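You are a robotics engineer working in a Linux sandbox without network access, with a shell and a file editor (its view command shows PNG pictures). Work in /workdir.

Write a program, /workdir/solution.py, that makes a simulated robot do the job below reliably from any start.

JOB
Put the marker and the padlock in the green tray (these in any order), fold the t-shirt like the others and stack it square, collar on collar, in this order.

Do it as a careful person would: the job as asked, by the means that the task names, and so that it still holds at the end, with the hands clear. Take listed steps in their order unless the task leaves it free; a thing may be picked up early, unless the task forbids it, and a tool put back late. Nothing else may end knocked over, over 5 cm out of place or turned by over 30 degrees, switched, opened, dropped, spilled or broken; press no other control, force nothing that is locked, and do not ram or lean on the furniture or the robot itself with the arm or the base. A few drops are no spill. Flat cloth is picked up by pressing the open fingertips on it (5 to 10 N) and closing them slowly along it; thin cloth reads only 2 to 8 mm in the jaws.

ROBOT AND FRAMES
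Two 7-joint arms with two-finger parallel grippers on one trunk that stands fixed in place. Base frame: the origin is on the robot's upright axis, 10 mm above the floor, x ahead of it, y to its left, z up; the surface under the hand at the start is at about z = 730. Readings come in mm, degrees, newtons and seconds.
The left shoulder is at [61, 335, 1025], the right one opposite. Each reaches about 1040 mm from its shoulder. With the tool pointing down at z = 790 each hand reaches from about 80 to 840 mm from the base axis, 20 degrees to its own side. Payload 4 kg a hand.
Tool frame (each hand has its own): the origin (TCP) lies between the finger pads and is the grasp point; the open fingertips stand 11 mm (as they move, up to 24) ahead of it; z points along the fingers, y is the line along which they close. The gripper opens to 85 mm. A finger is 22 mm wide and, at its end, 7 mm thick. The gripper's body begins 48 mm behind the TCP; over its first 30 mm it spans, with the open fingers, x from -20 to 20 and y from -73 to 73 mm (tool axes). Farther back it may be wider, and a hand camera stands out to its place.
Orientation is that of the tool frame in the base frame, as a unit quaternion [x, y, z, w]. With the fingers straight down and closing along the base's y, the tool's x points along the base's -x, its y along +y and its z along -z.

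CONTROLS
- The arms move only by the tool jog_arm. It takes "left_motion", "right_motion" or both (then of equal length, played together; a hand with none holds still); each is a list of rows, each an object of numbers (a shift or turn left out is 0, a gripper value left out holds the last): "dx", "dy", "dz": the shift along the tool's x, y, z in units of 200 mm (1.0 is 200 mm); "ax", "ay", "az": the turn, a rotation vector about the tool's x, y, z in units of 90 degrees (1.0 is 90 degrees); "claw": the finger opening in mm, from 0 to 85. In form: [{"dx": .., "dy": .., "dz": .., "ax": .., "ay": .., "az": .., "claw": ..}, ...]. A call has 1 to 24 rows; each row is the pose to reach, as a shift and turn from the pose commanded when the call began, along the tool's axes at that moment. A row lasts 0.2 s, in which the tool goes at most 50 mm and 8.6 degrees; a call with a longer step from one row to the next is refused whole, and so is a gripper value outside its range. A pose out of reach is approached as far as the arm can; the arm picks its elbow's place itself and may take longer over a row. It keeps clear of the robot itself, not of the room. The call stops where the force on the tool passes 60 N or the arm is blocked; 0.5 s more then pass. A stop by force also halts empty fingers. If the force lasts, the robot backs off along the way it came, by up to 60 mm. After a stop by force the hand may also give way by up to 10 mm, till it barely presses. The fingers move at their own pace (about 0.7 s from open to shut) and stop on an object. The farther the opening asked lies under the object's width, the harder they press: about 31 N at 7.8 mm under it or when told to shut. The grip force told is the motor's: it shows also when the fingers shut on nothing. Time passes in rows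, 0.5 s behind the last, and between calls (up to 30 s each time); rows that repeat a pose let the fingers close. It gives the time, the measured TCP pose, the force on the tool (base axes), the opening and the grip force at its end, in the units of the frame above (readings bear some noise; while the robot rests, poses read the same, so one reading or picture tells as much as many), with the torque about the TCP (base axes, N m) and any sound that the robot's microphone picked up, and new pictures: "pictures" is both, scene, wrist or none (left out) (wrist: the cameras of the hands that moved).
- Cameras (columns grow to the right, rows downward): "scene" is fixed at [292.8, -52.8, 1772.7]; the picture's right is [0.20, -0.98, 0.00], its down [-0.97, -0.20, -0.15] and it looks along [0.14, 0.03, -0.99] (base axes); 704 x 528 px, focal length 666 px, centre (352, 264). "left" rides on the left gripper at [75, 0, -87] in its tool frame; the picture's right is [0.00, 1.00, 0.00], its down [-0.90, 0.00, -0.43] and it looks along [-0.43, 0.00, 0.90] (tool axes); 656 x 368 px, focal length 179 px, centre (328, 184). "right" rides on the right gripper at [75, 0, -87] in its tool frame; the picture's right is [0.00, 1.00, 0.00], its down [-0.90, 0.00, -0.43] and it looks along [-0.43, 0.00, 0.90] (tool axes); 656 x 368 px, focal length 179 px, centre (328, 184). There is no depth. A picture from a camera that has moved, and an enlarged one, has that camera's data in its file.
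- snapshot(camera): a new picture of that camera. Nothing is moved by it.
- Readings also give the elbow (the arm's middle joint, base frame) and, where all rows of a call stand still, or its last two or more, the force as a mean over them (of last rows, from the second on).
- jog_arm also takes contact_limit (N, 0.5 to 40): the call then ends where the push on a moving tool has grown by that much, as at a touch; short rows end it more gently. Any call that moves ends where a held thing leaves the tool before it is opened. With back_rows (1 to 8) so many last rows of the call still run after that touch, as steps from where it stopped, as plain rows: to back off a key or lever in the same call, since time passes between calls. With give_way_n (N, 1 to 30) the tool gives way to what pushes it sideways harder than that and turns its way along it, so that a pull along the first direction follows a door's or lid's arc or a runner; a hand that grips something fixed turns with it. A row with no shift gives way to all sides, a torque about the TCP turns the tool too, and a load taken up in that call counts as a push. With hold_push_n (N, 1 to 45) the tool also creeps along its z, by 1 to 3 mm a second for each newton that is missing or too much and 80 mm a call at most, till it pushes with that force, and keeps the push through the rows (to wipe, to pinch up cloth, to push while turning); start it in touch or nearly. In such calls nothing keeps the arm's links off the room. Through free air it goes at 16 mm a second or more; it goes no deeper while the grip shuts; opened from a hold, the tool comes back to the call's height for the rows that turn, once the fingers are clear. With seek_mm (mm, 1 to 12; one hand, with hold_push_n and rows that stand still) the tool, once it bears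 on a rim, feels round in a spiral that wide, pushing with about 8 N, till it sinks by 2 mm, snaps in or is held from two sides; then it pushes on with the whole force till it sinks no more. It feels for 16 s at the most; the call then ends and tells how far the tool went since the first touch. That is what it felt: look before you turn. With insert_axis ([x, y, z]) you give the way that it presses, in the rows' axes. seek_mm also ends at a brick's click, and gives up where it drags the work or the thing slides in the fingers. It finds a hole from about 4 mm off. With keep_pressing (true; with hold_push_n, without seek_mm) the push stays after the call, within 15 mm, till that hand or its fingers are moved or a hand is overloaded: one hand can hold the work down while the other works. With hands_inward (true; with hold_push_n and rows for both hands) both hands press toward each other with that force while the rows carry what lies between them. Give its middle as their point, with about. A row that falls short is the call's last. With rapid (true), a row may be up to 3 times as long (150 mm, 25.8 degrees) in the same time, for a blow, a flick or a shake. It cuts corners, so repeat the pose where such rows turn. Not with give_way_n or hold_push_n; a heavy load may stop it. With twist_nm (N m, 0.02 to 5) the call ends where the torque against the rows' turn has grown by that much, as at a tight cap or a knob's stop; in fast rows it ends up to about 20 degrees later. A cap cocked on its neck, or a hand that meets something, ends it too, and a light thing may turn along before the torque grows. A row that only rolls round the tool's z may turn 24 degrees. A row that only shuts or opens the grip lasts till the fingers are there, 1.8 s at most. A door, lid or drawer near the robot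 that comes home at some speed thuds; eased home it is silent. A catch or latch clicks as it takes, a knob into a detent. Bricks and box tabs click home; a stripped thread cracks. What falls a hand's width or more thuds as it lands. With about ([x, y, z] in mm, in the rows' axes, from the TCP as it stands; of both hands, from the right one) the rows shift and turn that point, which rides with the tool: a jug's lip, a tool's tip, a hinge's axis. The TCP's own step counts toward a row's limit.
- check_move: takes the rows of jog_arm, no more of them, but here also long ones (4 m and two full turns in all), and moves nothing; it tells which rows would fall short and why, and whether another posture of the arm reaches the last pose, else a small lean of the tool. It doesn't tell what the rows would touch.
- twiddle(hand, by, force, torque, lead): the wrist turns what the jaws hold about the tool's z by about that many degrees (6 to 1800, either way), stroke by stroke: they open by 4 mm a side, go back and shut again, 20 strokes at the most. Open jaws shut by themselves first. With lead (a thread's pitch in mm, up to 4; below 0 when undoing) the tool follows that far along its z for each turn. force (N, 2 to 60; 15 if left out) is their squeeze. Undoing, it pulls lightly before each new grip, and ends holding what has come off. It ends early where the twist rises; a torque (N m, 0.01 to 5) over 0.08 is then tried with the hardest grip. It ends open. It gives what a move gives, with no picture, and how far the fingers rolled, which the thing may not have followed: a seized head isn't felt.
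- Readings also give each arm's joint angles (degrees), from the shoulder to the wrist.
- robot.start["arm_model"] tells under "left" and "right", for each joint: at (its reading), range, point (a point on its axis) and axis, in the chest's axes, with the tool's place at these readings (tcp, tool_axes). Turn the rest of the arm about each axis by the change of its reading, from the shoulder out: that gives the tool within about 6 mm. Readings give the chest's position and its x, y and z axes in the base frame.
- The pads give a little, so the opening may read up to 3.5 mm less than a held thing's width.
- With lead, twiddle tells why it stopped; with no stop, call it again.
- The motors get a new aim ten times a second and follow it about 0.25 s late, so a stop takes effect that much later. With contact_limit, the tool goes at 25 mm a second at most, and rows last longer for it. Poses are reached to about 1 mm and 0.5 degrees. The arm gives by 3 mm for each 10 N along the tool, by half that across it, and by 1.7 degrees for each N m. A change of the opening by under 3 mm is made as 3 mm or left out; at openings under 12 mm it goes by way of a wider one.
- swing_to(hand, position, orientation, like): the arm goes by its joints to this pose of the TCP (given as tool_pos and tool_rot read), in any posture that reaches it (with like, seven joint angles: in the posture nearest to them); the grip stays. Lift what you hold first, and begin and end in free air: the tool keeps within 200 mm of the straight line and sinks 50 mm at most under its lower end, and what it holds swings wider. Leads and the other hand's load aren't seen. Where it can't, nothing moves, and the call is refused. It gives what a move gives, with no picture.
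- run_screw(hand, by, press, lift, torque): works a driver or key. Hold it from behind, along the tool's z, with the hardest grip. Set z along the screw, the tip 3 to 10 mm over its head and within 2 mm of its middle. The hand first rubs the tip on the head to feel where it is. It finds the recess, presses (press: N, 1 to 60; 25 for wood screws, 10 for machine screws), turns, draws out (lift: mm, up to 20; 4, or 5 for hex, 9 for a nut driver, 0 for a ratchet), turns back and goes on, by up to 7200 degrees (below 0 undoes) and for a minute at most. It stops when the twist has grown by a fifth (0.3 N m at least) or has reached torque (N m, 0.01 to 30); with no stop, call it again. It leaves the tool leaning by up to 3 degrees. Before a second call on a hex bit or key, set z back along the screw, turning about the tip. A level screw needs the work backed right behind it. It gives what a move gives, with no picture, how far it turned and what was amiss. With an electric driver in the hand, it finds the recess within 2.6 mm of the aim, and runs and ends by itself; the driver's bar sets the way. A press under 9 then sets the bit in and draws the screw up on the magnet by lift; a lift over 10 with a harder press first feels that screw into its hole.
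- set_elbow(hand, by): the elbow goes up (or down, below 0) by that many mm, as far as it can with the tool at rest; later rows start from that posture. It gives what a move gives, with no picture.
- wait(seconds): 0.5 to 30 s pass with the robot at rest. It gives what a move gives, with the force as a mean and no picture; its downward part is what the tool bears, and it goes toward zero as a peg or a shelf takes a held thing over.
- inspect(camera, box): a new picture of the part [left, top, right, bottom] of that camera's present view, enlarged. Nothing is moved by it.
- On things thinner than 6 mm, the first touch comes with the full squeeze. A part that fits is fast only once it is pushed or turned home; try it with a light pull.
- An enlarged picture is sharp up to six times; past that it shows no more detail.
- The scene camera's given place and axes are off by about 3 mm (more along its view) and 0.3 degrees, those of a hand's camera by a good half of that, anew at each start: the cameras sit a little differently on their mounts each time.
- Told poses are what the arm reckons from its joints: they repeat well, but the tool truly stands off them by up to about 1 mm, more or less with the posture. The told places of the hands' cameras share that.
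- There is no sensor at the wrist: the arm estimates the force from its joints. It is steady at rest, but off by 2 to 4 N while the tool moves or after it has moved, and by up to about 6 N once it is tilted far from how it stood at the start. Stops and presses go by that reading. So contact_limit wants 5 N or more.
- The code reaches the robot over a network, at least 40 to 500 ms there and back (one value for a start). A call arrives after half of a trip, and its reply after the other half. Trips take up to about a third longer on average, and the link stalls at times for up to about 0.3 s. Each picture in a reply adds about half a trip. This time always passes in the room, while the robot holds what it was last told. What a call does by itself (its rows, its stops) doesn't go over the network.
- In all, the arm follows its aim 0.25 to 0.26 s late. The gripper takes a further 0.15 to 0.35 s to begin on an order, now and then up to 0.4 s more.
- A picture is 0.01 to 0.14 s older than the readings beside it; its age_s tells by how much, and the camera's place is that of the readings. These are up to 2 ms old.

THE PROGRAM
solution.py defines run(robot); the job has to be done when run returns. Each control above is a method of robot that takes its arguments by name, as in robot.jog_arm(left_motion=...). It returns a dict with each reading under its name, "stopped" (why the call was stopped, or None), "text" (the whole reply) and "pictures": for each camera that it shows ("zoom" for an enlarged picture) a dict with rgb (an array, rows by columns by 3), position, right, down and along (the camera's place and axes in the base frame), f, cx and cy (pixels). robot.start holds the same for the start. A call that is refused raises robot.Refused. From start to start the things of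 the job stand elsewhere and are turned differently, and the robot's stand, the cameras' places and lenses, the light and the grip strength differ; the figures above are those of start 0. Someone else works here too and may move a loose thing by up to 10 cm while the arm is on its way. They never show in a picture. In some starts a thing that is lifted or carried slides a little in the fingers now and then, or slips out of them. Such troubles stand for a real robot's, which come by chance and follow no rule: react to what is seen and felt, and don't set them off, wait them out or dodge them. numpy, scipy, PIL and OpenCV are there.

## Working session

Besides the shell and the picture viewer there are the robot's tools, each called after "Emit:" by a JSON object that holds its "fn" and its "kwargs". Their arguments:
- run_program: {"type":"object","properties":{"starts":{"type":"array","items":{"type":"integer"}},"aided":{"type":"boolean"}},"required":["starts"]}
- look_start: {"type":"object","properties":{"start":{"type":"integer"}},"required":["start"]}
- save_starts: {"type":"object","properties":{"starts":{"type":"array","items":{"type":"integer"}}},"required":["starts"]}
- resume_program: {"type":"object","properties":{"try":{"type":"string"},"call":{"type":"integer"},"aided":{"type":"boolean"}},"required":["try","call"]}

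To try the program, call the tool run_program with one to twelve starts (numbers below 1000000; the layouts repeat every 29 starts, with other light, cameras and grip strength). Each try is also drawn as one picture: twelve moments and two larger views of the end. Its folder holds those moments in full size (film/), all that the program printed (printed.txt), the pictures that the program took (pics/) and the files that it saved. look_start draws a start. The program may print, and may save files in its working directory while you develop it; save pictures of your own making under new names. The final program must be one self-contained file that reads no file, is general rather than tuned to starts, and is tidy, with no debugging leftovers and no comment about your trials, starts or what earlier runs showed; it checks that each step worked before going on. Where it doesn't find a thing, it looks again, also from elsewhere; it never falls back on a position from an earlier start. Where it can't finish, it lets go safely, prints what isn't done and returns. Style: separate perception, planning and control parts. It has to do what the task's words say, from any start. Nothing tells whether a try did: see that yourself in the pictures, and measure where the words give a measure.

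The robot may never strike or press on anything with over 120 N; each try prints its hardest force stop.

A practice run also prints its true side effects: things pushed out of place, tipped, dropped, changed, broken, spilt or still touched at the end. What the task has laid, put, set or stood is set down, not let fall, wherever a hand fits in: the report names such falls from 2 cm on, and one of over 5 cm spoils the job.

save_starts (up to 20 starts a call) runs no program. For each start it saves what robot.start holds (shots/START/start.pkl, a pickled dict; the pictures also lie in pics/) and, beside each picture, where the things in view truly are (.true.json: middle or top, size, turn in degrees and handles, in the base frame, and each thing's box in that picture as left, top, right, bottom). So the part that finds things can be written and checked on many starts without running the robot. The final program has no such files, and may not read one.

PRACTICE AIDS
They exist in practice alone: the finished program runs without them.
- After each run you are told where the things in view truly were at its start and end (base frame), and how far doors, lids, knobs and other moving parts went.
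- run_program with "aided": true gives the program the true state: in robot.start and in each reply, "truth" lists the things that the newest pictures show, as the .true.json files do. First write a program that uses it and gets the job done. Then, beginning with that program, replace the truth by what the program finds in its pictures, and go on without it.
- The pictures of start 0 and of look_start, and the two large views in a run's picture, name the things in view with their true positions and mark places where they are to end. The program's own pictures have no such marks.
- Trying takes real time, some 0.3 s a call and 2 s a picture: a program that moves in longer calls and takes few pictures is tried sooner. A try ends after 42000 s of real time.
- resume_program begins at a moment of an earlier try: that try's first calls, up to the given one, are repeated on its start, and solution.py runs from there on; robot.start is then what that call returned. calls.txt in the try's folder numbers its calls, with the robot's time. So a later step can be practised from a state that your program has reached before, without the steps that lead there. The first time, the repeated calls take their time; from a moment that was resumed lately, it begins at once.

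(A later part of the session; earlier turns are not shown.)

```bash
cd /workdir; cat dev/src/20_perception.py
```

```text
# ---------------------------------------------------------------------------------------
# Perception
# ---------------------------------------------------------------------------------------

# The frame of a Box lies in its middle, with u along its length.
Box = namedtuple("Box", "frame length width")
# The frame of a Shirt lies in the middle of its hem, with u toward the collar.
Shirt = namedtuple("Shirt", "frame length width cuff")

WORKSPACE = ((130, 1200), (-1100, 700))
TABLE_HEIGHTS = np.arange(700.0, 781.0)
CELL = 2.0
GOOD_MATCH = 0.5
PILE_SWELL = 8.0


def contains(box, points):
    return np.all(np.abs(box.frame.local(points)[..., :2]) < [box.length / 2, box.width / 2], axis=-1)


def raster(frame, u_range, v_range, cell=CELL):
    """Points of a level grid; rows run along u and columns along v."""
    return frame(*np.meshgrid(np.arange(*u_range, cell), np.arange(*v_range, cell), indexing="ij"))


def sample(picture, image, points):
    """Values of a wrist picture's `image` at a grid of points, and where the hand leaves them in view."""
    rays = points - np.array(picture["position"])
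    depth = np.maximum(rays @ np.array(picture["along"]), 1e-3)
    col = picture["cx"] + picture["f"] * (rays @ np.array(picture["right"])) / depth
    row = picture["cy"] + picture["f"] * (rays @ np.array(picture["down"])) / depth
    across, below = (col - picture["cx"]) / picture["f"], (row - picture["cy"]) / picture["f"]
    between_fingers = (np.abs(across) < picture["opening"] / 250 - 0.04) & (below < 0.5)
    behind_hand = (below > 0.08) & (np.abs(across) < 0.6 + 1.2 * below) & ~between_fingers
    inside = (col > 1) & (col < image.shape[1] - 1) & (row > 1) & (row < image.shape[0] - 1)
    values = cv2.remap(image.astype(np.float32), (col - 0.5).astype(np.float32),
                       (row - 0.5).astype(np.float32), cv2.INTER_LINEAR)
    return values, inside & ~behind_hand


def channels(picture):
    return cv2.split(cv2.GaussianBlur(np.asarray(picture["rgb"], np.float32), (0, 0), 0.6))


def blueness(picture):
    """How much of each pixel is blue cloth. Colour tells the inside, the sharper red channel the edge."""
    red, _, blue = channels(picture)
    inside = (blue - red - 4 > 0.06 * (blue + red)).astype(np.float32)
    window = np.ones((7, 7))
    light, dark = cv2.dilate(red, window), cv2.erode(red, window)
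    edge = (light - red) / np.maximum(light - dark, 0.4 * light + 1)
    return np.maximum(inside, cv2.dilate(inside, window) * edge)


def greenness(picture):
    red, green, blue = channels(picture)
    other = np.maximum(red, blue)
    return np.clip(0.5 + 6 * ((green - other - 2) / (green + other + 10) - 0.04), 0, 1)


def outlines(pictures, colour, heights, least_area):
    """Outlines, largest first, of what has the colour at all these heights. Near pictures count most."""
    points = raster(Frame([0, 0, heights[0]]), *WORKSPACE)
    votes = np.zeros(points.shape[:2])
    for picture in pictures:
        image = colour(picture)
        values, seen = zip(*(sample(picture, image, points + UP * (h - heights[0])) for h in heights))
        nearness = 400 / np.linalg.norm(points - np.array(picture["position"]), axis=-1)
        votes += np.all(seen, 0) * nearness ** 8 * (np.min(values, 0) - 0.5)
    mask = cv2.morphologyEx((votes > 0).astype(np.uint8), cv2.MORPH_OPEN, np.ones((3, 3)))
    contours = cv2.findContours(mask, cv2.RETR_EXTERNAL, cv2.CHAIN_APPROX_NONE)[0]
    return [points[c[:, 0, 1], c[:, 0, 0]] for c in sorted(contours, key=cv2.contourArea, reverse=True)
            if cv2.contourArea(c) * CELL ** 2 > least_area]


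def stereo_height(pictures, points, heights):
    """The height at which the pictures agree best on where the cloth is blue."""
    images = [blueness(picture) for picture in pictures]

    def disagreement(height):
        level = points * [1, 1, 0] + UP * height
        values, seen = map(np.array, zip(*(sample(p, i, level) for p, i in zip(pictures, images))))
        mean = (values * seen).sum(0) / np.maximum(seen.sum(0), 1)
        return (seen * (values - mean) ** 2).sum() / max(np.maximum(seen.sum(0) - 1, 0).sum(), 1)

    return float(min(heights, key=disagreement))


def side_lines(local, u_from, u_to):
    """Lines v(u) along the left and the right side of an outline that is given in a frame."""
    stations, left, right = [], [], []
    for u in np.arange(u_from, u_to, 8.0):
        across = local[np.abs(local[:, 0] - u) < 2 * CELL, 1]
        if len(across) > 1:
            stations.append(u)
            left.append(across.max())
            right.append(across.min())
    if len(stations) < 5:
        raise NotSeen("the cloth shows no straight sides")
    stations = np.array(stations)
    first, second = np.triu_indices(len(stations), 1)
    lines = []
    for side in map(np.array, (left, right)):
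        slope = np.median((side[second] - side[first]) / (stations[second] - stations[first]))
        lines.append(np.polynomial.Polynomial([np.median(side - slope * stations), slope]))
    return lines


def fit_box(outline, yaw, straight=(0.06, 0.8)):
    """The box round a garment that lies roughly along `yaw`; its sides are straight over that share of its length."""
    frame = Frame(outline.mean(0), yaw)
    for _ in range(3):
        local = frame.local(outline)
        near, far = local[:, 0].min(), local[:, 0].max()
        left, right = side_lines(local, *(near + share * (far - near) for share in straight))
        axis = (left + right) / 2
        width = (left - right)(near + np.mean(straight) * (far - near))
        near = side_lines(local[:, 1::-1], axis(near) - 0.4 * width, axis(near) + 0.4 * width)[1](axis(near))
        middle = (near + far) / 2
        frame = Frame(frame(middle, axis(middle)), frame.yaw + bearing([1, axis(1) - axis(0)]))
    return Box(frame, far - near, width)


def find_garments(pictures, height):
    """Outlines of the spread shirt and of the pile."""
    found = outlines(pictures, blueness, [height], 50000)
    if len(found) < 2:
        raise NotSeen("the t-shirt and its pile are not both in view")
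    return found[:2]


def find_table_height(pictures):
    rim = find_garments(pictures, TABLE_HEIGHTS.mean())[0][::3]
    outward = rim - rim.mean(0)
    outward /= np.linalg.norm(outward, axis=1, keepdims=True)
    band = rim[:, None] + outward[:, None] * np.arange(-30, 21, CELL)[:, None]
    return stereo_height(pictures, band, TABLE_HEIGHTS) - 1.5


def find_shirt(pictures, table):
    outline = find_garments(pictures, table + 1.5)[0]
    box = fit_box(outline, 0.0, (0.1, 0.5))
    frame = Frame(box.frame(-box.length / 2, 0, -1.5), box.frame.yaw)
    local = frame.local(outline)
    return Shirt(frame, box.length, box.width, local[local[:, 1] > local[:, 1].max() - CELL].mean(0)[:2])


def find_pile(pictures, rough, table):
    """The top of the pile, which was last seen as the box `rough`."""
    print_area = raster(rough.frame, (-0.4 * rough.length, 0.3 * rough.length), (-0.33 * rough.width, 0.33 * rough.width))
    top = stereo_height(pictures, print_area, table + np.arange(5.0, 90.0))
    box = fit_box(outline_near(pictures, top, rough.frame.origin), rough.frame.yaw)
    return box._replace(frame=Frame(box.frame(0, 0, PILE_SWELL), box.frame.yaw))


def outline_near(pictures, height, point):
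    found = outlines(pictures, blueness, [height], 50000)
    if not found:
        raise NotSeen("no garment is in view")
    return min(found, key=lambda outline: np.linalg.norm(outline.mean(0) - point))


def find_crease(pictures, shirt):
    """The line v(u) along the left side of the partly folded shirt."""
    outline = outline_near(pictures, shirt.frame.origin[2] + 4, shirt.frame(shirt.length / 2, 0))
    return side_lines(shirt.frame.local(outline), 20, shirt.length - 60)[0]


def find_flap(picture, site):
    """A frame along the right edge of what still lies on the table when the shirt hangs over `site`."""
    found = outlines([picture], blueness, [site.origin[2] + 2], 10000)
    if not found:
        raise NotSeen("the hanging t-shirt's edge is not in view")
    return Frame(site(0, side_lines(site.local(found[0]), 30, 220)[1](125)), site.yaw)


def find_folded(pictures, rough):
    """The box round the folded garment that lies about in the frame `rough`."""
    return fit_box(outline_near(pictures, rough.origin[2], rough.origin), rough.yaw)


def find_tray(pictures, table):
    """The tray, with u pointing to the robot's right."""
    for outline in outlines(pictures, greenness, [table + 8, table + 30], 9000):
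        centre, (length, width), yaw = cv2.minAreaRect(outline[:, :2].astype(np.float32))
        if length < width:
            length, width, yaw = width, length, yaw + 90
        if 150 < length < 260 and 100 < width < 180:
            return Box(Frame([*centre, table], nearest_angle(yaw, -90, 180)), length, width)
    raise NotSeen("the green tray is not in view")


def table_round(tray, shirt):
    """The part of the table on which the tray stands; the spread shirt spans nearly all of its depth."""
    middle = shirt.frame(shirt.length / 2, shirt.frame.local(tray.frame.origin)[1] - 20)
    return Box(Frame(middle, shirt.frame.yaw), shirt.length + 76, tray.length + 340)


def marker_look(u, v):
    """Where a marker shows yellow, white and either of them; u points to the cap."""
    cap = (u > 18) & (u < 62) & (np.abs(v) < 11)
    barrel = (u > -62) & (u <= 18) & (np.abs(v) < 10)
    label = (u > -45) & (u < -3) & (np.abs(v) < 6)
    return cap, barrel & ~label, label


def padlock_look(u, v):
    """The same for a padlock, whose brass may glint white; u points to the shackle."""
    body = (u > -33) & (u < 1) & (np.abs(v) < 21)
    shackle = (u >= 1) & (np.abs(np.hypot(np.maximum(u - 18, 0), v) - 12.5) < 3.5)
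    return np.zeros_like(body), shackle, body


def stencil(look, yaw, cell):
    """Weights on the yellow and white maps: a perfect match on a bare top sums to 1."""
    reach = cell * np.ceil(72 / cell)
    grid = raster(Frame([0, 0, 0]), (-reach, reach + cell / 2), (-reach, reach + cell / 2), cell)
    local = Frame([0, 0, 0], yaw).local(grid)
    yellow, white, either = look(local[..., 0], local[..., 1])
    shape = yellow | white | either
    gap = cv2.distanceTransform((~shape).astype(np.uint8), cv2.DIST_L2, 3) * cell
    around = np.interp(gap, [0.5, 4, 10, 14], [0, 0.8, 0.8, 0])
    weights = np.dstack([1.0 * (yellow | either) - white - around, 1.0 * (white | either) - yellow - around])
    return cv2.GaussianBlur((weights / shape.sum()).astype(np.float32), (0, 0), 1.5 / cell)


def standing_out(values, plain, cell):
    """How far logarithmic values differ from those of the bare top around them."""
    values = np.where(plain, values - np.median(values[plain]), 0)
    total, count = (cv2.blur(np.float32(layer), (int(240 / cell),) * 2) for layer in (np.clip(values, -0.15, 0.15), plain))
    levels = np.clip(128 + 250 * np.where(plain, values, total / np.maximum(count, 0.01)), 0, 255).astype(np.uint8)
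    return plain * (values - (cv2.medianBlur(levels, int(45 / cell) * 2 + 1) - 128.0) / 250)


def yellow_and_white(picture, points, on_table, cell):
    """Maps of what is yellower, and of what is whiter or brighter, than the table."""
    red, green, blue = channels(picture)
    tint, seen = sample(picture, np.log((blue + 4) / (red + 4)), points)
    coloured = (blue > 1.25 * red) | (greenness(picture) > 0.5) | (red < 60)
    plain = seen & on_table & (sample(picture, coloured, points)[0] < 0.5)
    if not plain.any():
        return np.zeros((*plain.shape, 2), np.float32)
    tint = standing_out(tint, plain, cell)
    shine = standing_out(sample(picture, np.log(green + 4), points)[0], plain, cell)
    yellow = np.interp(tint, [-0.3, -0.08], [1, 0])
    white = np.maximum(np.interp(tint, [0.015, 0.055], [0, 1]), np.interp(shine, [0.07, 0.15], [0, 1]) - yellow)
    return np.dstack([yellow, white]).astype(np.float32)


def find_thing(pictures, look, area, around, radius):
    """The frame of the best match for `look` in the box `area`, within `radius` of a point, or None."""
    cell, yaw_step = (1.5, 4) if radius < 200 else (2.5, 8)
    span = (-radius - 72, radius + 72)
    points = raster(Frame(around + UP * 11), span, span, cell)
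    on_table = contains(area, points)
    stencils = {yaw: stencil(look, yaw, cell) for yaw in range(0, 360, yaw_step)}
    best_score, best = GOOD_MATCH, None
    for picture in pictures:
        maps = yellow_and_white(picture, points, on_table, cell)
        for yaw, weights in stencils.items():
            _, score, _, (col, row) = cv2.minMaxLoc(cv2.matchTemplate(maps, weights, cv2.TM_CCORR))
            if score > best_score:
                half = len(weights) // 2
                best_score, best = score, Frame(points[row + half, col + half] - UP * 11, yaw)
                best.score = score  #DBG
    return best
```

```bash
cd /workdir; cat dev/src/30_planning.py dev/src/40_control.py
```

```text
# ---------------------------------------------------------------------------------------
# Planning
# ---------------------------------------------------------------------------------------

# `tip` is where the fingertips are when shut; an opening of None keeps the grip as it is.
Pose = namedtuple("Pose", "tip rotation opening", defaults=[None])

SHOULDERS = {"left": np.array([60.0, 330.0, 1025.0]), "right": np.array([60.0, -330.0, 1025.0])}
TIP_AHEAD = 24.0
WRIST_TO_TIP = 333.5
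WRIST_SPAN = (258.0, 715.0)
FINGER_WIDTH = 22.0
FINGER_THICKNESS = 7.0
PLAY = 12.0
TRAY_RIM = 30.0
CARRY_HEIGHT = 45.0
CORNERS = np.array([[-1, -1, 1, 1], [-1, 1, -1, 1]])
WIDE_OPEN = 85.0


def tool(heading, lean=0.0):
    """Fingers down and closing across `heading`; they lean toward it, and the camera is on that side."""
    return Rotation.from_euler("ZYZ", [heading, 180 - lean, 180], degrees=True)


def reachable(hand, tip, rotation, opening=None):
    """The pose at `tip` whose tool is tilted from `rotation` just as far as the arm's reach asks."""
    ray = tip - SHOULDERS[hand]
    fingers, distance = rotation.apply(UP), np.linalg.norm(ray)
    angle = np.degrees(np.arccos(fingers @ ray / distance))
    cosines = (distance ** 2 + WRIST_TO_TIP ** 2 - np.square(WRIST_SPAN)) / (2 * distance * WRIST_TO_TIP)
    allowed = np.clip(angle, *np.degrees(np.arccos(np.clip(cosines, -1, 1))))
    return Pose(tip, turn(np.cross(fingers, ray), angle - allowed) * rotation, opening)


def shifted(pose, shift, opening=None):
    return Pose(pose.tip + shift, pose.rotation, opening)


def leaning(hand, tip, heading, least_lean=0.0):
    """The pose at `tip` with both fingertips level, leaning toward `heading` as far as the reach asks."""
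    for lean in np.arange(least_lean, 66.0):
        rotation = tool(heading, lean)
        if np.linalg.norm(tip - rotation.apply(UP * WRIST_TO_TIP) - SHOULDERS[hand]) < WRIST_SPAN[1] - 5:
            return Pose(tip, rotation)
    raise Trouble(f"the {hand} hand cannot reach the cloth")


def above(pose, height, opening=None):
    """The pose raised so that the lowest corner of the fingertips is `height` over its tip."""
    return shifted(pose, UP * (height + abs(pose.rotation.as_matrix()[2, 0]) * FINGER_WIDTH / 2), opening)


def viewpoint(hand, point, height=340.0, heading=0.0):
    """A pose from which the hand's camera sees the table round `point` clear of the fingers."""
    for lean in range(0, 50, 2):
        tip = Frame(point, heading)(-30 - height * np.tan(np.radians(lean)), 0, height)
        pose = reachable(hand, tip, tool(heading, lean), WIDE_OPEN)
        if np.linalg.norm(tip - tool(heading, lean).apply(UP * WRIST_TO_TIP) - SHOULDERS[hand]) < WRIST_SPAN[1] + 40:
            break
    return pose


def survey_poses(x, aside):
    """Viewpoints of both hands, each over its own half of the table, `x` ahead of the robot."""
    return {hand: viewpoint(hand, np.array([x, y + aside, TABLE_HEIGHTS.mean()])) for hand, y in zip(HANDS, (120, -400))}


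def both_hands(left, right):
    """Reachable poses for both hands, the left one tilted so that its wrist passes the right arm."""
    right = reachable("right", *right)
    right_arm = Frame(SHOULDERS["right"], bearing(right.tip - right.rotation.apply(UP * WRIST_TO_TIP) - SHOULDERS["right"]))
    gap = right_arm.local(left.tip - left.rotation.apply(UP * WRIST_TO_TIP))[1]
    tilt = np.degrees(max(ARM_GAP - gap, 0) / WRIST_TO_TIP)
    return reachable("left", left.tip, turn(right_arm.ahead, -tilt) * left.rotation, left.opening), right


def as_ways(pairs):
    return dict(zip(HANDS, map(list, zip(*(both_hands(*pair) for pair in pairs)))))


def grip_pose(place, grip_at, heading, height, opening=None):
    """The left hand over a thing that lies in the frame `place`."""
    return reachable("left", place(grip_at, 0, height), tool(heading), opening)


def in_tray(tray, thing, place):
    return contains(tray, place(np.array([-0.5, 0.5]) * thing.length, 0)).all()


def berth(tray, thing, other):
    """The thing's place in the tray: in the corner that is farthest from the other thing."""
    points = [tray.frame(u * thing.berth[0], v * thing.berth[1]) for u in (1, -1) for v in (1, -1)]
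    return Frame(max(points, key=lambda point: np.linalg.norm(point - other.origin)), tray.frame.yaw)


def tray_shift_needed(tray, thing, place):
    """The shift that takes the tray's wall from under the open fingers as they come down beside a thing."""
    half = np.array([tray.length, tray.width]) / 2
    grip = tray.frame.local(place(thing.grip_at, 0))[:2]
    axis = np.argmax(np.abs(grip) - half)
    side = np.sign(grip[axis])
    fingers = place(thing.grip_at + CORNERS[0] * FINGER_WIDTH / 2, CORNERS[1] * (thing.width / 2 + PLAY + FINGER_THICKNESS))
    overlap = half[axis] - np.min(side * tray.frame.local(fingers)[:, axis])
    if overlap < -2 or abs(grip[axis]) < half[axis]:
        return np.zeros(3)
    return -side * tray.frame.axes[axis] * (overlap + 8)


def nudge_poses(tray, shift):
    """Where the left fingertips start and end that push the tray from inside, just under its rim."""
    way = unit(shift)
    wall = np.abs(tray.frame.axes[:2] @ way) @ [tray.length / 2, tray.width / 2] - FINGER_WIDTH / 2 - 2
    touch = tray.frame(0, 0, TRAY_RIM - 7) + way * wall
    return [reachable("left", tip, tool(tray.frame.yaw + 90), 8) for tip in (touch - way * 20, touch + shift)]


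def side_fold_grips(shirt):
    """The left hem corner and the left cuff."""
    frame = shirt.frame
    corner, cuff = frame(32, shirt.width / 2 - 25), frame(*(shirt.cuff - [8, 37]))
    return {"left": leaning("left", corner, frame.yaw), "right": leaning("right", cuff, frame.yaw + 32)}


def side_fold_ways(shirt, held, width):
    """The rising and the falling half of the arcs that carry the held side over a crease at half the folded `width`."""
    frame, pairs = shirt.frame, []
    for share in np.arange(1, 19) / 18:
        arc = np.array([np.cos(np.pi * share), np.sin(np.pi * share)])
        arc /= np.linalg.norm(arc, 1.5)
        pair = []
        for hand, heading in zip(HANDS, (0, 32 - 45 * share)):
            u, v, _ = frame.local(held[hand].tip)
            crease = width / 2 + SIDE_CREEP[hand]
            tip = frame(u, crease + (v - crease) * arc[0], 0.95 * (v - crease) * arc[1])
            pair.append(above(leaning(hand, tip, frame.yaw + heading), 3 + 12 * share))
        pairs.append(pair)
    return as_ways(pairs[:9]), as_ways(pairs[9:])


def crease_grips(shirt, crease):
    """Both ends of the first crease, which runs along v = crease(u)."""
    frame = shirt.frame
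    hem, shoulder = (frame(u, crease(u) - 10) for u in (30, shirt.length - 62))
    heading = (frame.yaw + bearing(shoulder - SHOULDERS["right"])) / 2
    return {"left": leaning("left", hem, frame.yaw), "right": leaning("right", shoulder, heading)}


def strip_site(shirt, tray, width):
    """Where the strip is to lie, beside the tray and between the arms: a frame in its left hem corner."""
    frame = Frame(shirt.frame(-5, width / 2), min(shirt.frame.yaw, -4))
    corners = tray.frame(CORNERS[0] * tray.length / 2, CORNERS[1] * tray.width / 2)
    between_arms = SHOULDERS["right"][1] + 85 + width - frame.origin[1]
    return Frame(frame(0, min(frame.local(corners)[:, 1].min() - 25, between_arms)), frame.yaw)


def hoist_ways(shirt, held, site, width):
    """Lifts the crease and draws the shirt to the left till only its right side lies on the table."""
    start, span = held["left"].tip, held["right"].tip - held["left"].tip
    top = site(shirt.frame.local(start)[0], TRAIL, width + 5)
    swing, pairs = site.yaw - bearing(span), []
    for share in np.arange(1, 15) / 14:
        tip = start + (top - start) * [share ** 1.5, share ** 1.5, 1 - (1 - share) ** 1.5]
        twist = turn(UP, swing * share ** 1.5)
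        pairs.append((Pose(tip, twist * held["left"].rotation), Pose(tip + twist.apply(span), twist * held["right"].rotation)))
    return as_ways(pairs)


def turn_over_ways(flap, held, grips, spans, width):
    """Lays the hanging shirt back over its right side, whose edge runs along the u axis of `flap`.

    `spans` tells for each hand how much cloth there is from the held crease to that edge.
    """
    pairs = []
    for share in np.linspace(0, 1, 13):
        pair = []
        for hand, tilt in zip(HANDS, (0, 35)):
            fold = spans[hand] - width
            landing = fold - width + EDGE_BITE - TURN_CREEP[hand]
            height = np.interp(share, *LAY_PROFILE) * (width - 14) + 14
            rotation = turn(flap.ahead, tilt * share) * grips[hand]
            pair.append(above(Pose(flap(flap.local(held[hand].tip)[0], fold + (landing - fold) * share), rotation), height))
        pairs.append(pair)
    return as_ways(pairs)


def waist_grips(strip, waist):
    """Two places across the strip, `waist` from its middle, where a tucked side lies under the front."""
    frame, half = strip.frame, strip.width / 2
    return {"left": leaning("left", frame(waist, half - INSET[0] + 8), frame.yaw - 90, LEFT_LEAN),
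            "right": leaning("right", frame(waist, INSET[1] - half), frame.yaw - 90)}


def laying_track(pile, drop):
    """(u, h) over the pile for hands from which cloth hangs by `drop`: it lands at the far end and is drawn taut."""
    share = np.linspace(0, 1, 21)
    to_go = (drop + DRAW) * (1 - (share + ease(share)) / 2)
    return np.c_[pile.length / 2 + COLLAR_LEAD - drop + to_go, np.interp(to_go, [0, 45, drop + DRAW], [12, 32, drop + 14])]


def slide_needed(pile, strip):
    """How far the pile has to come toward the strip for the left hand to reach well over its far end."""
    u, h = laying_track(pile, strip.length / 2 - 20)[0]
    gap = pile.frame.local(strip.frame(np.array([-strip.length / 2, 0]), -strip.width / 2))[:, 1].min() - pile.width / 2
    slides = np.r_[0.0, np.arange(25.0, gap - 40, 5.0)]
    reaches = np.linalg.norm(pile.frame(u, pile.width / 2 - INSET[0] + slides, h) - SHOULDERS["left"], axis=1) + CLAMP
    return slides[np.argmin(np.maximum(reaches, EASY_REACH))]


def push_poses(pile, table, side, distance):
    """Where two fingertips start and end that push the pile by the foot of its left (1) or right (-1) side."""
    edge, poses = pile.width / 2 + FINGER_WIDTH / 2 + 2, []
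    for out in (edge + 30, edge - distance):
        tip = pile.frame(8, side * out, table + 5 - pile.frame.origin[2])
        pose = reachable("right", tip, tool(pile.frame.yaw - 90))
        poses.append(above(pose, 32 * abs(pose.rotation.as_matrix()[2, 1]), 64))
    return poses


def stacking_ways(held, strip, pile, drop):
    """The ways that lift the strip by its waist, carry it over the pile and lay it down."""
    clamps = {hand: strip.frame.local(pose.tip - pose.rotation.apply(UP * CLAMP)) for hand, pose in held.items()}
    waist, _, level = np.mean(list(clamps.values()), 0)
    start = strip.frame(waist, 0, level)

    def pair(middle, share, tilt, twist):
        frame, poses = Frame(middle, strip.frame.yaw + (pile.frame.yaw + SKEW - strip.frame.yaw) * share), []
        for hand, tilted, inward in zip(HANDS, (0, 1), (-1, 1)):
            rotation = (turn(frame.left, -tilt * tilted) * turn(frame.ahead, TWIST * twist * inward)
                        * turn(UP, frame.yaw - strip.frame.yaw) * held[hand].rotation)
            clamp = frame(0, clamps[hand][1])
            rotation = reachable(hand, clamp + unit(clamp - SHOULDERS[hand]) * CLAMP, rotation).rotation
            poses.append(above(Pose(clamp + rotation.apply(UP * CLAMP), rotation), 0))
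        return poses

    track = [pile.frame(u, 0, h + CLAMP) for u, h in laying_track(pile, drop)]
    top = np.array([*start[:2], track[0][2] + 15])
    lift = [pair(start + (top - start) * ease(share), 0, 0, min(2 * share, 1)) for share in np.arange(1, 17) / 16]
    carry = [pair(top + (track[0] - top) * ease(share), ease(share), 20 * share, 1) for share in np.arange(1, 19) / 18]
    lay = [pair(point, 1, 20 + 15 * share, min(2.5 * (1 - share), 1)) for share, point in zip(np.linspace(0, 1, len(track)), track)]
    return as_ways(lift), as_ways(carry), as_ways(lay[1:])


def release_ways(held, outward, sweep):
    """The fingers open, brush the bit that they held flat toward `outward`, and rise."""
    steps = [(0, 0), (0.05, 0), (0.2, 0), (0.45, 0), (0.75, 2), (1, 10), (1, 50), (1, 90)]
    return as_ways([[shifted(held[hand], outward * share * sweep + UP * rise, 26) for hand in HANDS]
                    for share, rise in steps])


ARM_GAP = 135.0
SIDE_CREEP = {"left": 4.0, "right": 18.0}
TURN_CREEP = {"left": 55.0, "right": 55.0}
LAY_PROFILE = ([0, 0.85, 1], [1, 0.08, 0])
TRAIL = 85.0
EDGE_BITE = 30.0
INSET = (64.0, 64.0)
TWIST = 0.0
CLAMP = 14.0
SKEW = -3.0
NARROWER = 4
LEFT_LEAN = 22.0
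DRAW = 50.0
COLLAR_LEAD = 1.0
EASY_REACH = 1040.0
WAIST_OPENING = 64
WAIST_PUSH = 10


# ---------------------------------------------------------------------------------------
# Control
# ---------------------------------------------------------------------------------------

class Arms:
    """The robot's two arms, moved by poses in the base frame."""

    MOST_ROWS = 24
    ROW_TURN = 8.0
    NEAR_ENOUGH = 15.0

    def __init__(self, robot):
        self.robot = robot
        self.readings = dict(robot.start)
        self.shut = dict.fromkeys(HANDS, False)
        self.trail = []

    def call(self, control, **arguments):
        try:
            reply = getattr(self.robot, control)(**arguments)
        except self.robot.Refused as refusal:
            raise Trouble(f"{control} was refused ({refusal})") from refusal
        self.readings.update(reply)
        trace(self, control, arguments, reply)  #DBG
        return reply

    def pose(self, hand):
        rotation = Rotation.from_quat(self.readings[f"{hand}_tool_rot"])
        return Pose(np.array(self.readings[f"{hand}_tool_pos"]) + rotation.apply(UP * TIP_AHEAD), rotation)

    def poses(self):
        return {hand: self.pose(hand) for hand in HANDS}

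    def opening(self, hand):
        return self.readings[f"{hand}_gripper_width"]

    def holds_something(self, hand):
        return self.shut[hand] and self.opening(hand) > 1

    def force(self, hand):
        return np.linalg.norm(self.readings[f"{hand}_contact_force"])

    def distance_to(self, hand, pose):
        """How far the hand is from a pose; a degree counts as 2 mm."""
        now = self.pose(hand)
        return max(np.linalg.norm(pose.tip - now.tip), 2 * np.degrees((now.rotation.inv() * pose.rotation).magnitude()))

    def look(self, hand):
        return dict(self.call("snapshot", camera=hand)["pictures"][hand], opening=self.opening(hand))

    def row(self, hand, pose):
        now = self.pose(hand)
        shift = pose.tip - now.tip + now.rotation.apply(UP * TIP_AHEAD) - pose.rotation.apply(UP * TIP_AHEAD)
        twist = (now.rotation.inv() * pose.rotation).as_rotvec(degrees=True)
        numbers = [*now.rotation.inv().apply(shift) / 200, *twist / 90]
        row = dict(zip(("dx", "dy", "dz", "ax", "ay", "az"), map(float, numbers)))
        return row if pose.opening is None else dict(row, claw=float(pose.opening))

    def play(self, rows, **options):
        """One call with one row for each pose. Returns why it was stopped, or None."""
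        motions = {f"{hand}_motion": [self.row(hand, pose) for pose in poses] for hand, poses in rows.items()}
        for hand, poses in rows.items():
            if poses[-1].opening is not None:
                self.shut[hand] = poses[-1].opening == 0
        return self.call("jog_arm", **motions, **options)["stopped"]

    def rows_along(self, ways, pace):
        """Cuts ways with equal numbers of poses into rows of at most `pace` mm, in step with each other."""
        rows = {hand: [] for hand in ways}
        last = {hand: self.pose(hand) for hand in ways}
        for goals in zip(*ways.values()):
            legs = [(goal.tip - last[hand].tip, (last[hand].rotation.inv() * goal.rotation).as_rotvec())
                    for hand, goal in zip(ways, goals)]
            count = 1 + int(max(max(np.linalg.norm(shift) / pace, np.degrees(np.linalg.norm(twist)) / self.ROW_TURN)
                                for shift, twist in legs))
            for hand, goal, (shift, twist) in zip(ways, goals, legs):
                rows[hand] += [Pose(last[hand].tip + shift * share,
                                    last[hand].rotation * Rotation.from_rotvec(twist * share), goal.opening)
                               for share in np.arange(1, count + 1) / count]
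                last[hand] = goal
        return rows

    def move(self, ways, pace=48.0, holding=False):
        """Takes the hands through their poses, going on where a call ends early, and makes sure that they get there."""
        setbacks = 0
        while all(ways.values()):
            rows = self.rows_along(ways, pace)
            part = {hand: poses[:self.MOST_ROWS] for hand, poses in rows.items()}
            stopped = self.play(part)
            distances = np.max([[self.distance_to(hand, pose) for pose in poses] for hand, poses in part.items()], 0)
            arrived = distances[-1] < self.NEAR_ENOUGH
            done = len(distances) if arrived else min(np.argmin(distances) + 1, len(distances) - 1)
            self.trail += [self.poses() | {hand: poses[index] for hand, poses in part.items()} for index in range(done)]
            if stopped and "left the tool" not in stopped:
                raise Trouble(f"a move was stopped ({stopped})")
            if holding and (stopped or not all(map(self.holds_something, ways))):
                raise Slipped("what was held slipped out of the fingers")
            setbacks += not arrived
            if not arrived: log("    ! short", distances[-1], done)  #DBG
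            if setbacks > 3 or (not arrived and max(map(self.force, ways)) > 10):
                raise FellShort(f"a hand fell {distances[-1]:.0f} mm short of its aim")
            ways = {hand: poses[done:] for hand, poses in rows.items()}

    def retrace(self):
        """Takes both hands back along the way that they came since the last pinch."""
        self.move({hand: [poses[hand] for poses in reversed(self.trail)] for hand in HANDS})

    def travel(self, poses):
        """Takes empty hands to poses in free air; by the joints if rows fail or leave a wrist wound up."""
        with suppress(FellShort):
            self.move({hand: [pose] for hand, pose in poses.items()})
        for hand, pose in poses.items():
            if self.distance_to(hand, pose) > self.NEAR_ENOUGH or abs(self.readings[f"{hand}_joint angles"][4]) > 90:
                self.swing(hand, pose)

    def swing(self, hand, pose):
        """Goes to the pose by the joints, into a posture with the elbow up and the wrist in mid range."""
        outward = bearing(pose.tip - SHOULDERS[hand]) * (-1 if hand == "left" else 1)
        self.call("swing_to", hand=hand, like=[outward, 30, 0, 85, 0, 60, 0],
                  position=(pose.tip - pose.rotation.apply(UP * TIP_AHEAD)).tolist(),
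                  orientation=pose.rotation.as_quat().tolist())

    def rise(self, hand, height):
        if height:
            self.move({hand: [shifted(self.pose(hand), UP * height)]})

    def let_go(self, hand):
        self.set_opening(hand, min(self.opening(hand) + 13, WIDE_OPEN), rise=2)
        self.rise(hand, 70)

    def touch_down(self, hand, depth):
        """Lowers the hand slowly by `depth` at most. Returns whether it met something."""
        rows = [shifted(self.pose(hand), -UP * step) for step in np.linspace(0, depth, int(depth / 2) + 1)[1:]]
        return bool(self.play({hand: rows}, contact_limit=7))

    def set_opening(self, hand, opening, rise=0.0):
        self.play({hand: [shifted(self.pose(hand), UP * rise)] * (rise > 0) + [shifted(self.pose(hand), UP * rise, opening)] * 3})

    def pinch(self, grips, anchor, opening, push):
        """Presses the open fingertips on cloth and shuts them, while the finger toward `anchor` stays put."""
        self.move({hand: [above(pose, height, opening) for height in (80, 7)] for hand, pose in grips.items()})
        rows, self.trail = {}, []
        for hand in grips:
            pose = self.pose(hand)
            closing = pose.rotation.apply([0, 1, 0])
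            closing *= np.sign(closing @ anchor)
            rows[hand] = [shifted(pose, closing * (opening - max(gap, 4)) / 2, gap)
                          for gap in [*[opening] * 5, *np.arange(opening, 0, -8), 0, 0, 0]]
        stopped = self.play(rows, hold_push_n=push)
        if stopped:
            raise Trouble(f"a pinch was stopped ({stopped})")
        self.play({hand: [shifted(self.pose(hand), UP * 14)] for hand in grips})
        self.trail = [self.poses()]
```

```bash
cd /workdir; cat dev/src/50_job.py
```

```text
# ---------------------------------------------------------------------------------------
# The job
# ---------------------------------------------------------------------------------------

# `grip_at` is the place along the thing where it is `width` wide; `berth` is how far from the tray's middle it goes.
Thing = namedtuple("Thing", "name look length width grip_at berth")
THINGS = (Thing("padlock", padlock_look, 65.0, 40.0, -16.0, (41.0, 15.0)),
          Thing("marker", marker_look, 120.0, 18.0, 0.0, (12.0, 24.0)))
TRIES = 4


class Job:
    def __init__(self, arms):
        self.arms = arms
        self.table = TABLE_HEIGHTS.mean()
        self.shirt = self.pile = self.tray = self.area = self.fold_width = None
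        self.tray_shift, self.pile_shift = np.zeros(3), 0.0

    # Looking

    def view(self, **poses):
        """Takes the hands to these poses and returns their cameras' pictures."""
        self.arms.travel(poses)
        return [self.arms.look(hand) for hand in poses]

    def view_length(self, frame, v):
        """Pictures of a garment whose hem is in the origin of `frame`, taken over the line `v`."""
        left, right = both_hands(viewpoint("left", frame(170, v)), viewpoint("right", frame(540, v - 60)))
        return self.view(left=left, right=right)

    def view_pile(self, aside=0.0):
        frame = self.pile.frame
        return [self.view(right=viewpoint("right", frame(aside, v), 310, frame.yaw))[0] for v in (110, -50)]

    @staticmethod
    def perceive(look_and_find):
        """Calls `look_and_find(aside)`; if it finds nothing, again with the viewpoints that far aside."""
        for aside in (0.0, 50.0):
            with suppress(NotSeen):
                return look_and_find(aside)
            log("    ! not seen")  #DBG
        return look_and_find(-50.0)

    def scan_table(self, aside):
        pictures = []
        for x in (400, 660, 920):
            pictures += self.view(**survey_poses(x + aside, aside))
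        self.table = find_table_height(pictures)
        self.shirt = find_shirt(pictures, self.table)
        self.tray = find_tray(pictures, self.table)
        self.area = table_round(self.tray, self.shirt)
        self.pile = fit_box(find_garments(pictures, self.table + 30)[1], self.shirt.frame.yaw)
        log("table", self.table, "shirt", self.shirt.frame.origin, "%.1f %.0f %.0f" % (self.shirt.frame.yaw, *self.shirt[1:3]), self.shirt.cuff)  #DBG

    def measure_pile(self):
        self.pile = self.perceive(lambda aside: find_pile(self.view_pile(aside), self.pile, self.table))
        log("pile", self.pile.frame.origin, "%.1f %.0f %.0f" % (self.pile.frame.yaw, *self.pile[1:3]))  #DBG

    def survey(self):
        """Finds the table's height, the shirt, the pile and the tray."""
        for hand in reversed(HANDS):
            self.arms.swing(hand, survey_poses(400, 0)[hand])
        self.perceive(self.scan_table)
        self.measure_pile()
        self.fold_width = self.pile.width - NARROWER

    # The marker and the padlock

    def find_things(self):
        """Looks over the tray and the table round it, from further places if need be."""
        places = {}
        for offset, height in (((-90, 30), 340), ((-130, 150), 220), ((-130, -80), 220), ((0, 0), 160), ((130, 50), 260)):
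            pictures = self.view(left=viewpoint("left", self.tray.frame.origin + [*offset, 0], height))
            if height > 300:
                with suppress(NotSeen):
                    self.tray = find_tray(pictures, self.table)
            for thing in THINGS:
                places[thing] = places.get(thing) or find_thing(pictures, thing.look, self.area, self.tray.frame.origin, 380)
            if all(places.values()):
                return places
        raise NotSeen("the " + " and the ".join(thing.name for thing in THINGS if not places[thing]) + " cannot be seen")

    def close_in(self, thing, place):
        """Hovers over the thing, following it if it is moved. Returns its place and the hand's heading."""
        for _ in range(TRIES):
            heading = nearest_angle(place.yaw, bearing(place.origin - SHOULDERS["left"]) / 2, 180)
            pictures = self.view(left=grip_pose(place, thing.grip_at, heading, 85, WIDE_OPEN))
            expected, place = place, find_thing(pictures, thing.look, self.area, place.origin, 130)
            if not place:
                raise NotSeen(f"the {thing.name} is no longer where it was")
            log(thing.name, place.origin, place.yaw, place.score)  #DBG
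            if np.linalg.norm(place.origin - expected.origin) < 12:
                break
        return place, nearest_angle(place.yaw, heading, 180)

    def nudge_tray(self, shift):
        start, end = nudge_poses(self.tray, shift)
        self.arms.move({"left": [shifted(start, UP * 50, start.opening)] * 3 + [start]})
        self.arms.move({"left": [end, shifted(end, -8 * unit(shift))]}, pace=6)
        self.arms.rise("left", 70)
        self.tray_shift = self.tray_shift + shift

    def pick_up(self, thing, place, heading):
        arms = self.arms
        arms.move({"left": [grip_pose(place, thing.grip_at, heading, height, thing.width + 2 * PLAY)
                            for height in (55, TRAY_RIM)]})
        if not arms.touch_down("left", TRAY_RIM + 14) or arms.pose("left").tip[2] > self.table + 6:
            raise Trouble(f"the fingers did not come down beside the {thing.name}")
        arms.set_opening("left", 0, rise=3 + thing.width / 10)
        if abs(arms.opening("left") + 1 - thing.width) > 5:
            raise Trouble(f"the jaws read {arms.opening('left')} mm, which is not the {thing.name}")
        arms.move({"left": [grip_pose(place, thing.grip_at, heading, CARRY_HEIGHT)]}, pace=25, holding=True)

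    def set_down(self, thing, place, yaw_in_hand):
        """Carries the held thing low over the table and lowers it till it rests along the frame `place`."""
        arms = self.arms
        heading = nearest_angle(place.yaw, bearing(arms.pose("left").rotation.apply([1, 0, 0])) / 2 - 20, 180)
        place = Frame(place.origin, heading + yaw_in_hand)
        arms.move({"left": [grip_pose(place, thing.grip_at, heading, height)
                            for height in (CARRY_HEIGHT, CARRY_HEIGHT, TRAY_RIM + 6)]}, holding=True)
        if not arms.touch_down("left", TRAY_RIM + 14) or arms.pose("left").tip[2] > self.table + TRAY_RIM - 6:
            raise Trouble(f"the {thing.name} did not come to rest inside the tray")
        arms.let_go("left")

    def move_to_tray(self, thing, place, other):
        """One attempt. If it fails with the thing in the hand, the thing is put back."""
        arms = self.arms
        place, heading = self.close_in(thing, place)
        shift = tray_shift_needed(self.tray, thing, place)
        if shift.any() and np.linalg.norm(self.tray_shift + shift) < 45:
            say("nudge", shift)  #DBG
            self.nudge_tray(shift)
            return
        try:
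            self.pick_up(thing, place, heading)
            self.set_down(thing, berth(self.tray, thing, other), place.yaw - heading)
        except Trouble:
            arms.rise("left", max(self.table + CARRY_HEIGHT - arms.pose("left").tip[2], 0))
            if arms.holds_something("left"):
                arms.move({"left": [grip_pose(place, thing.grip_at, heading, height) for height in (CARRY_HEIGHT, TRAY_RIM)]})
                arms.touch_down("left", TRAY_RIM + 14)
                arms.let_go("left")
            raise

    def put_things_in_tray(self):
        """Takes the things in turn, so that one which lies in the other's way is cleared first."""
        places = self.find_things()
        for thing, other in [THINGS, THINGS[::-1]] * (TRIES + 2):
            if not in_tray(self.tray, thing, places[thing]):
                try:
                    self.move_to_tray(thing, places[thing], places[other])
                except Trouble as trouble:
                    say(f"Trying again: {trouble}.")
                places = self.find_things()
        self.check_tray(places)

    def check_tray(self, places):
        for thing, place in places.items():
            if not in_tray(self.tray, thing, place):
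                raise Trouble(f"the {thing.name} is not in the tray")

    # The t-shirt

    def take_cloth(self, grips, anchor, opening, push, least):
        """Pinches the cloth; a hand that reads under `least` mm tries again, a little wider and harder."""
        for attempt in range(TRIES):
            self.arms.pinch(grips, anchor, opening + 6 * attempt, push + attempt)
            say("pinch", [self.arms.opening(h) for h in HANDS], np.array([self.arms.pose(h).tip[2] - self.table for h in HANDS]))  #DBG
            grips = {hand: shifted(pose, anchor * 3) for hand, pose in grips.items() if self.arms.opening(hand) < least}
            if not grips:
                return
            for hand in grips:
                self.arms.set_opening(hand, opening)
        raise Trouble("the cloth could not be pinched up")

    def lay_down(self, ways, outward, sweep):
        """Lays the cloth down and lets go. If one hand loses it this late, the other finishes the move."""
        self.arms.move(ways)
        self.arms.move(release_ways(self.arms.poses(), outward, sweep))

    def persist(self, step):
        """Does a step with the cloth. If that fails, the cloth is laid back, and after a slip the step starts anew."""
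        for tries_left in reversed(range(TRIES)):
            try:
                return step()
            except Trouble as trouble:
                if any(map(self.arms.holds_something, HANDS)):
                    self.arms.retrace()
                    self.arms.move(release_ways(self.arms.poses(), UP, 0))
                if not tries_left or not isinstance(trouble, Slipped):
                    raise
                say(f"Trying again: {trouble}.")

    def fold_left_side(self):
        arms = self.arms
        checkpoint(self)  #DBG
        shirt = self.perceive(lambda aside: find_shirt(self.view_length(self.shirt.frame, 120 + aside), self.table))
        if abs(shirt.width - self.shirt.width) > 30 or np.linalg.norm(shirt.cuff - self.shirt.cuff) > 60:
            raise Trouble("the t-shirt no longer lies spread out")
        self.shirt = shirt
        log("shirt", self.shirt.frame.origin, "%.1f %.0f %.0f" % (self.shirt.frame.yaw, *self.shirt[1:3]), self.shirt.cuff)  #DBG
        self.take_cloth(side_fold_grips(shirt), -shirt.frame.left, 40, 7, 1.5)
        rise, fall = side_fold_ways(shirt, arms.poses(), self.fold_width)
        arms.move(rise, holding=True)
        self.lay_down(fall, -shirt.frame.left, 50)

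    def turn_over(self):
        """Turns the shirt over onto its right side. Returns the site of the strip."""
        arms, shirt, width = self.arms, self.shirt, self.fold_width
        checkpoint(self)  #DBG
        crease = self.perceive(lambda aside: find_crease(self.view_length(shirt.frame, 120 + aside), shirt))
        say("want %.0f crease %.0f %.0f" % (width / 2, crease(30), crease(640)))  #DBG
        report(self, shirt.frame)  #DBG
        if max(abs(crease(u) - width / 2) for u in (0, shirt.length)) > 50:
            raise Trouble("the t-shirt's left side is not folded in")
        site = strip_site(shirt, self.tray, width)
        self.take_cloth(crease_grips(shirt, crease), -shirt.frame.left, 40, 7, 1.8)
        held = arms.poses()
        spans = {hand: crease(shirt.frame.local(held[hand].tip)[0]) + shirt.width / 2 for hand in HANDS}
        grips = {hand: turn(UP, site.yaw - shirt.frame.yaw) * held[hand].rotation for hand in HANDS}
        arms.move(hoist_ways(shirt, held, site, width), holding=True)
        flap = find_flap(arms.look("left"), site)
        say("flap edge", site.local(flap.origin)[1]); report(self, site)  #DBG
        self.lay_down(turn_over_ways(flap, arms.poses(), grips, spans, width), -site.left, 40)
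        return site

    def slide_pile(self, distance):
        """Slides the pile to its left (or right, below 0) with the fingertips of the right hand."""
        start, end = push_poses(self.pile, self.table, -np.sign(distance), abs(distance))
        self.arms.move({"right": [shifted(start, UP * 130, start.opening), start]})
        self.arms.move({"right": [end]}, pace=12)
        self.pile = self.pile._replace(frame=Frame(self.pile.frame(0, distance), self.pile.frame.yaw))
        self.pile_shift += distance
        back = 20 * unit(start.tip - end.tip)
        self.arms.move({"right": [shifted(end, back), shifted(end, back + UP * 130)]})

    def stack(self, site):
        arms, shirt = self.arms, self.shirt
        checkpoint(self, site)  #DBG
        middle = site(shirt.length / 2, -self.fold_width / 2, 5)
        strip = self.perceive(lambda aside: find_folded(self.view_length(site, aside - 80), Frame(middle, site.yaw)))
        l, r = side_lines(site.local(outline_near([arms.look(h) for h in HANDS], self.table + 5, middle)), 20, 640)  #DBG
        say("strip %.0f x %.0f" % strip[1:], "hem %.0f %.0f shoulder %.0f %.0f" % (l(30), r(30), l(640), r(640)))  #DBG
        report(self, strip.frame)  #DBG
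        if abs(strip.width - self.fold_width) > 50 or abs(strip.length - shirt.length) > 60:
            raise Trouble("the t-shirt does not lie in a strip as wide as the pile")
        slide = slide_needed(self.pile, strip)
        log("slide", slide)  #DBG
        if slide:
            self.slide_pile(slide)
        self.measure_pile()
        front = strip.length / 2 + 14
        self.take_cloth(waist_grips(strip, strip.length / 2 - front), strip.frame.ahead, WAIST_OPENING, WAIST_PUSH, 5)
        checkpoint(self, strip, front)  #DBG
        lift, carry, lay = stacking_ways(arms.poses(), strip, self.pile, front - WAIST_OPENING / 2)
        for ways in (lift, carry):
            arms.move(ways, holding=True)
            arms.look("left"); arms.look("right"); report(self, self.pile.frame)  #DBG
        self.lay_down(lay, -self.pile.frame.ahead, 40)

    def check_stack(self):
        pile = self.pile
        top = Frame(pile.frame(0, 0, 8), pile.frame.yaw)
        stack = self.perceive(lambda aside: find_folded(self.view_pile(aside), top))
        say("stacked", pile.frame.local(stack.frame.origin), "%.1f %.0f %.0f" % (stack.frame.yaw - pile.frame.yaw, *stack[1:]))  #DBG
        report(self, pile.frame); final_views(self)  #DBG
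        overhang = np.abs(top.local(stack.frame.origin)[:2]) + np.subtract(stack[1:], pile[1:]) / 2
        if overhang.max() > 25:
            raise Trouble(f"the t-shirt overhangs the pile by {overhang.max():.0f} mm")

    def fold_and_stack(self):
        self.persist(self.fold_left_side)
        site = self.persist(self.turn_over)
        self.persist(lambda: self.stack(site))
        self.stand_back("left")
        with suppress(Trouble): self.check_stack()
        h_pat(self)  #DBG

    # Finishing

    def stand_back(self, hand):
        """Lets go of what the hand may still hold, and takes it up and to its own side."""
        if self.arms.holds_something(hand):
            self.arms.rise(hand, min(self.table + 80 - self.arms.pose(hand).tip[2], 0))
            self.arms.touch_down(hand, 46)
            self.arms.let_go(hand)
        self.arms.rise(hand, max(self.table + 100 - self.arms.pose(hand).tip[2], 0))
        self.arms.travel({hand: survey_poses(400, 0)[hand]})

    def tidy_up(self):
        self.stand_back("left")
        self.stand_back("right")
        if self.pile_shift:
            self.slide_pile(-self.pile_shift)
            self.stand_back("right")
            final_views(self, "returned")  #DBG


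def run(robot):
    job = Job(Arms(robot))
    steps = [("finding the things", job.survey),
             ("putting the marker and the padlock in the tray", job.put_things_in_tray),
             ("folding and stacking the t-shirt", job.fold_and_stack)]
    steps = debug_steps(job, steps)  #DBG
    for index, (_, step) in enumerate(steps):
        try:
            step()
        except Trouble as trouble:
            say(f"Not done: {', '.join(name for name, _ in steps[index:])} ({trouble}).")
            break
    try:
        job.tidy_up()
    except Trouble as trouble:
        say(f"Not done: putting the pile back and clearing the hands ({trouble}).")
```

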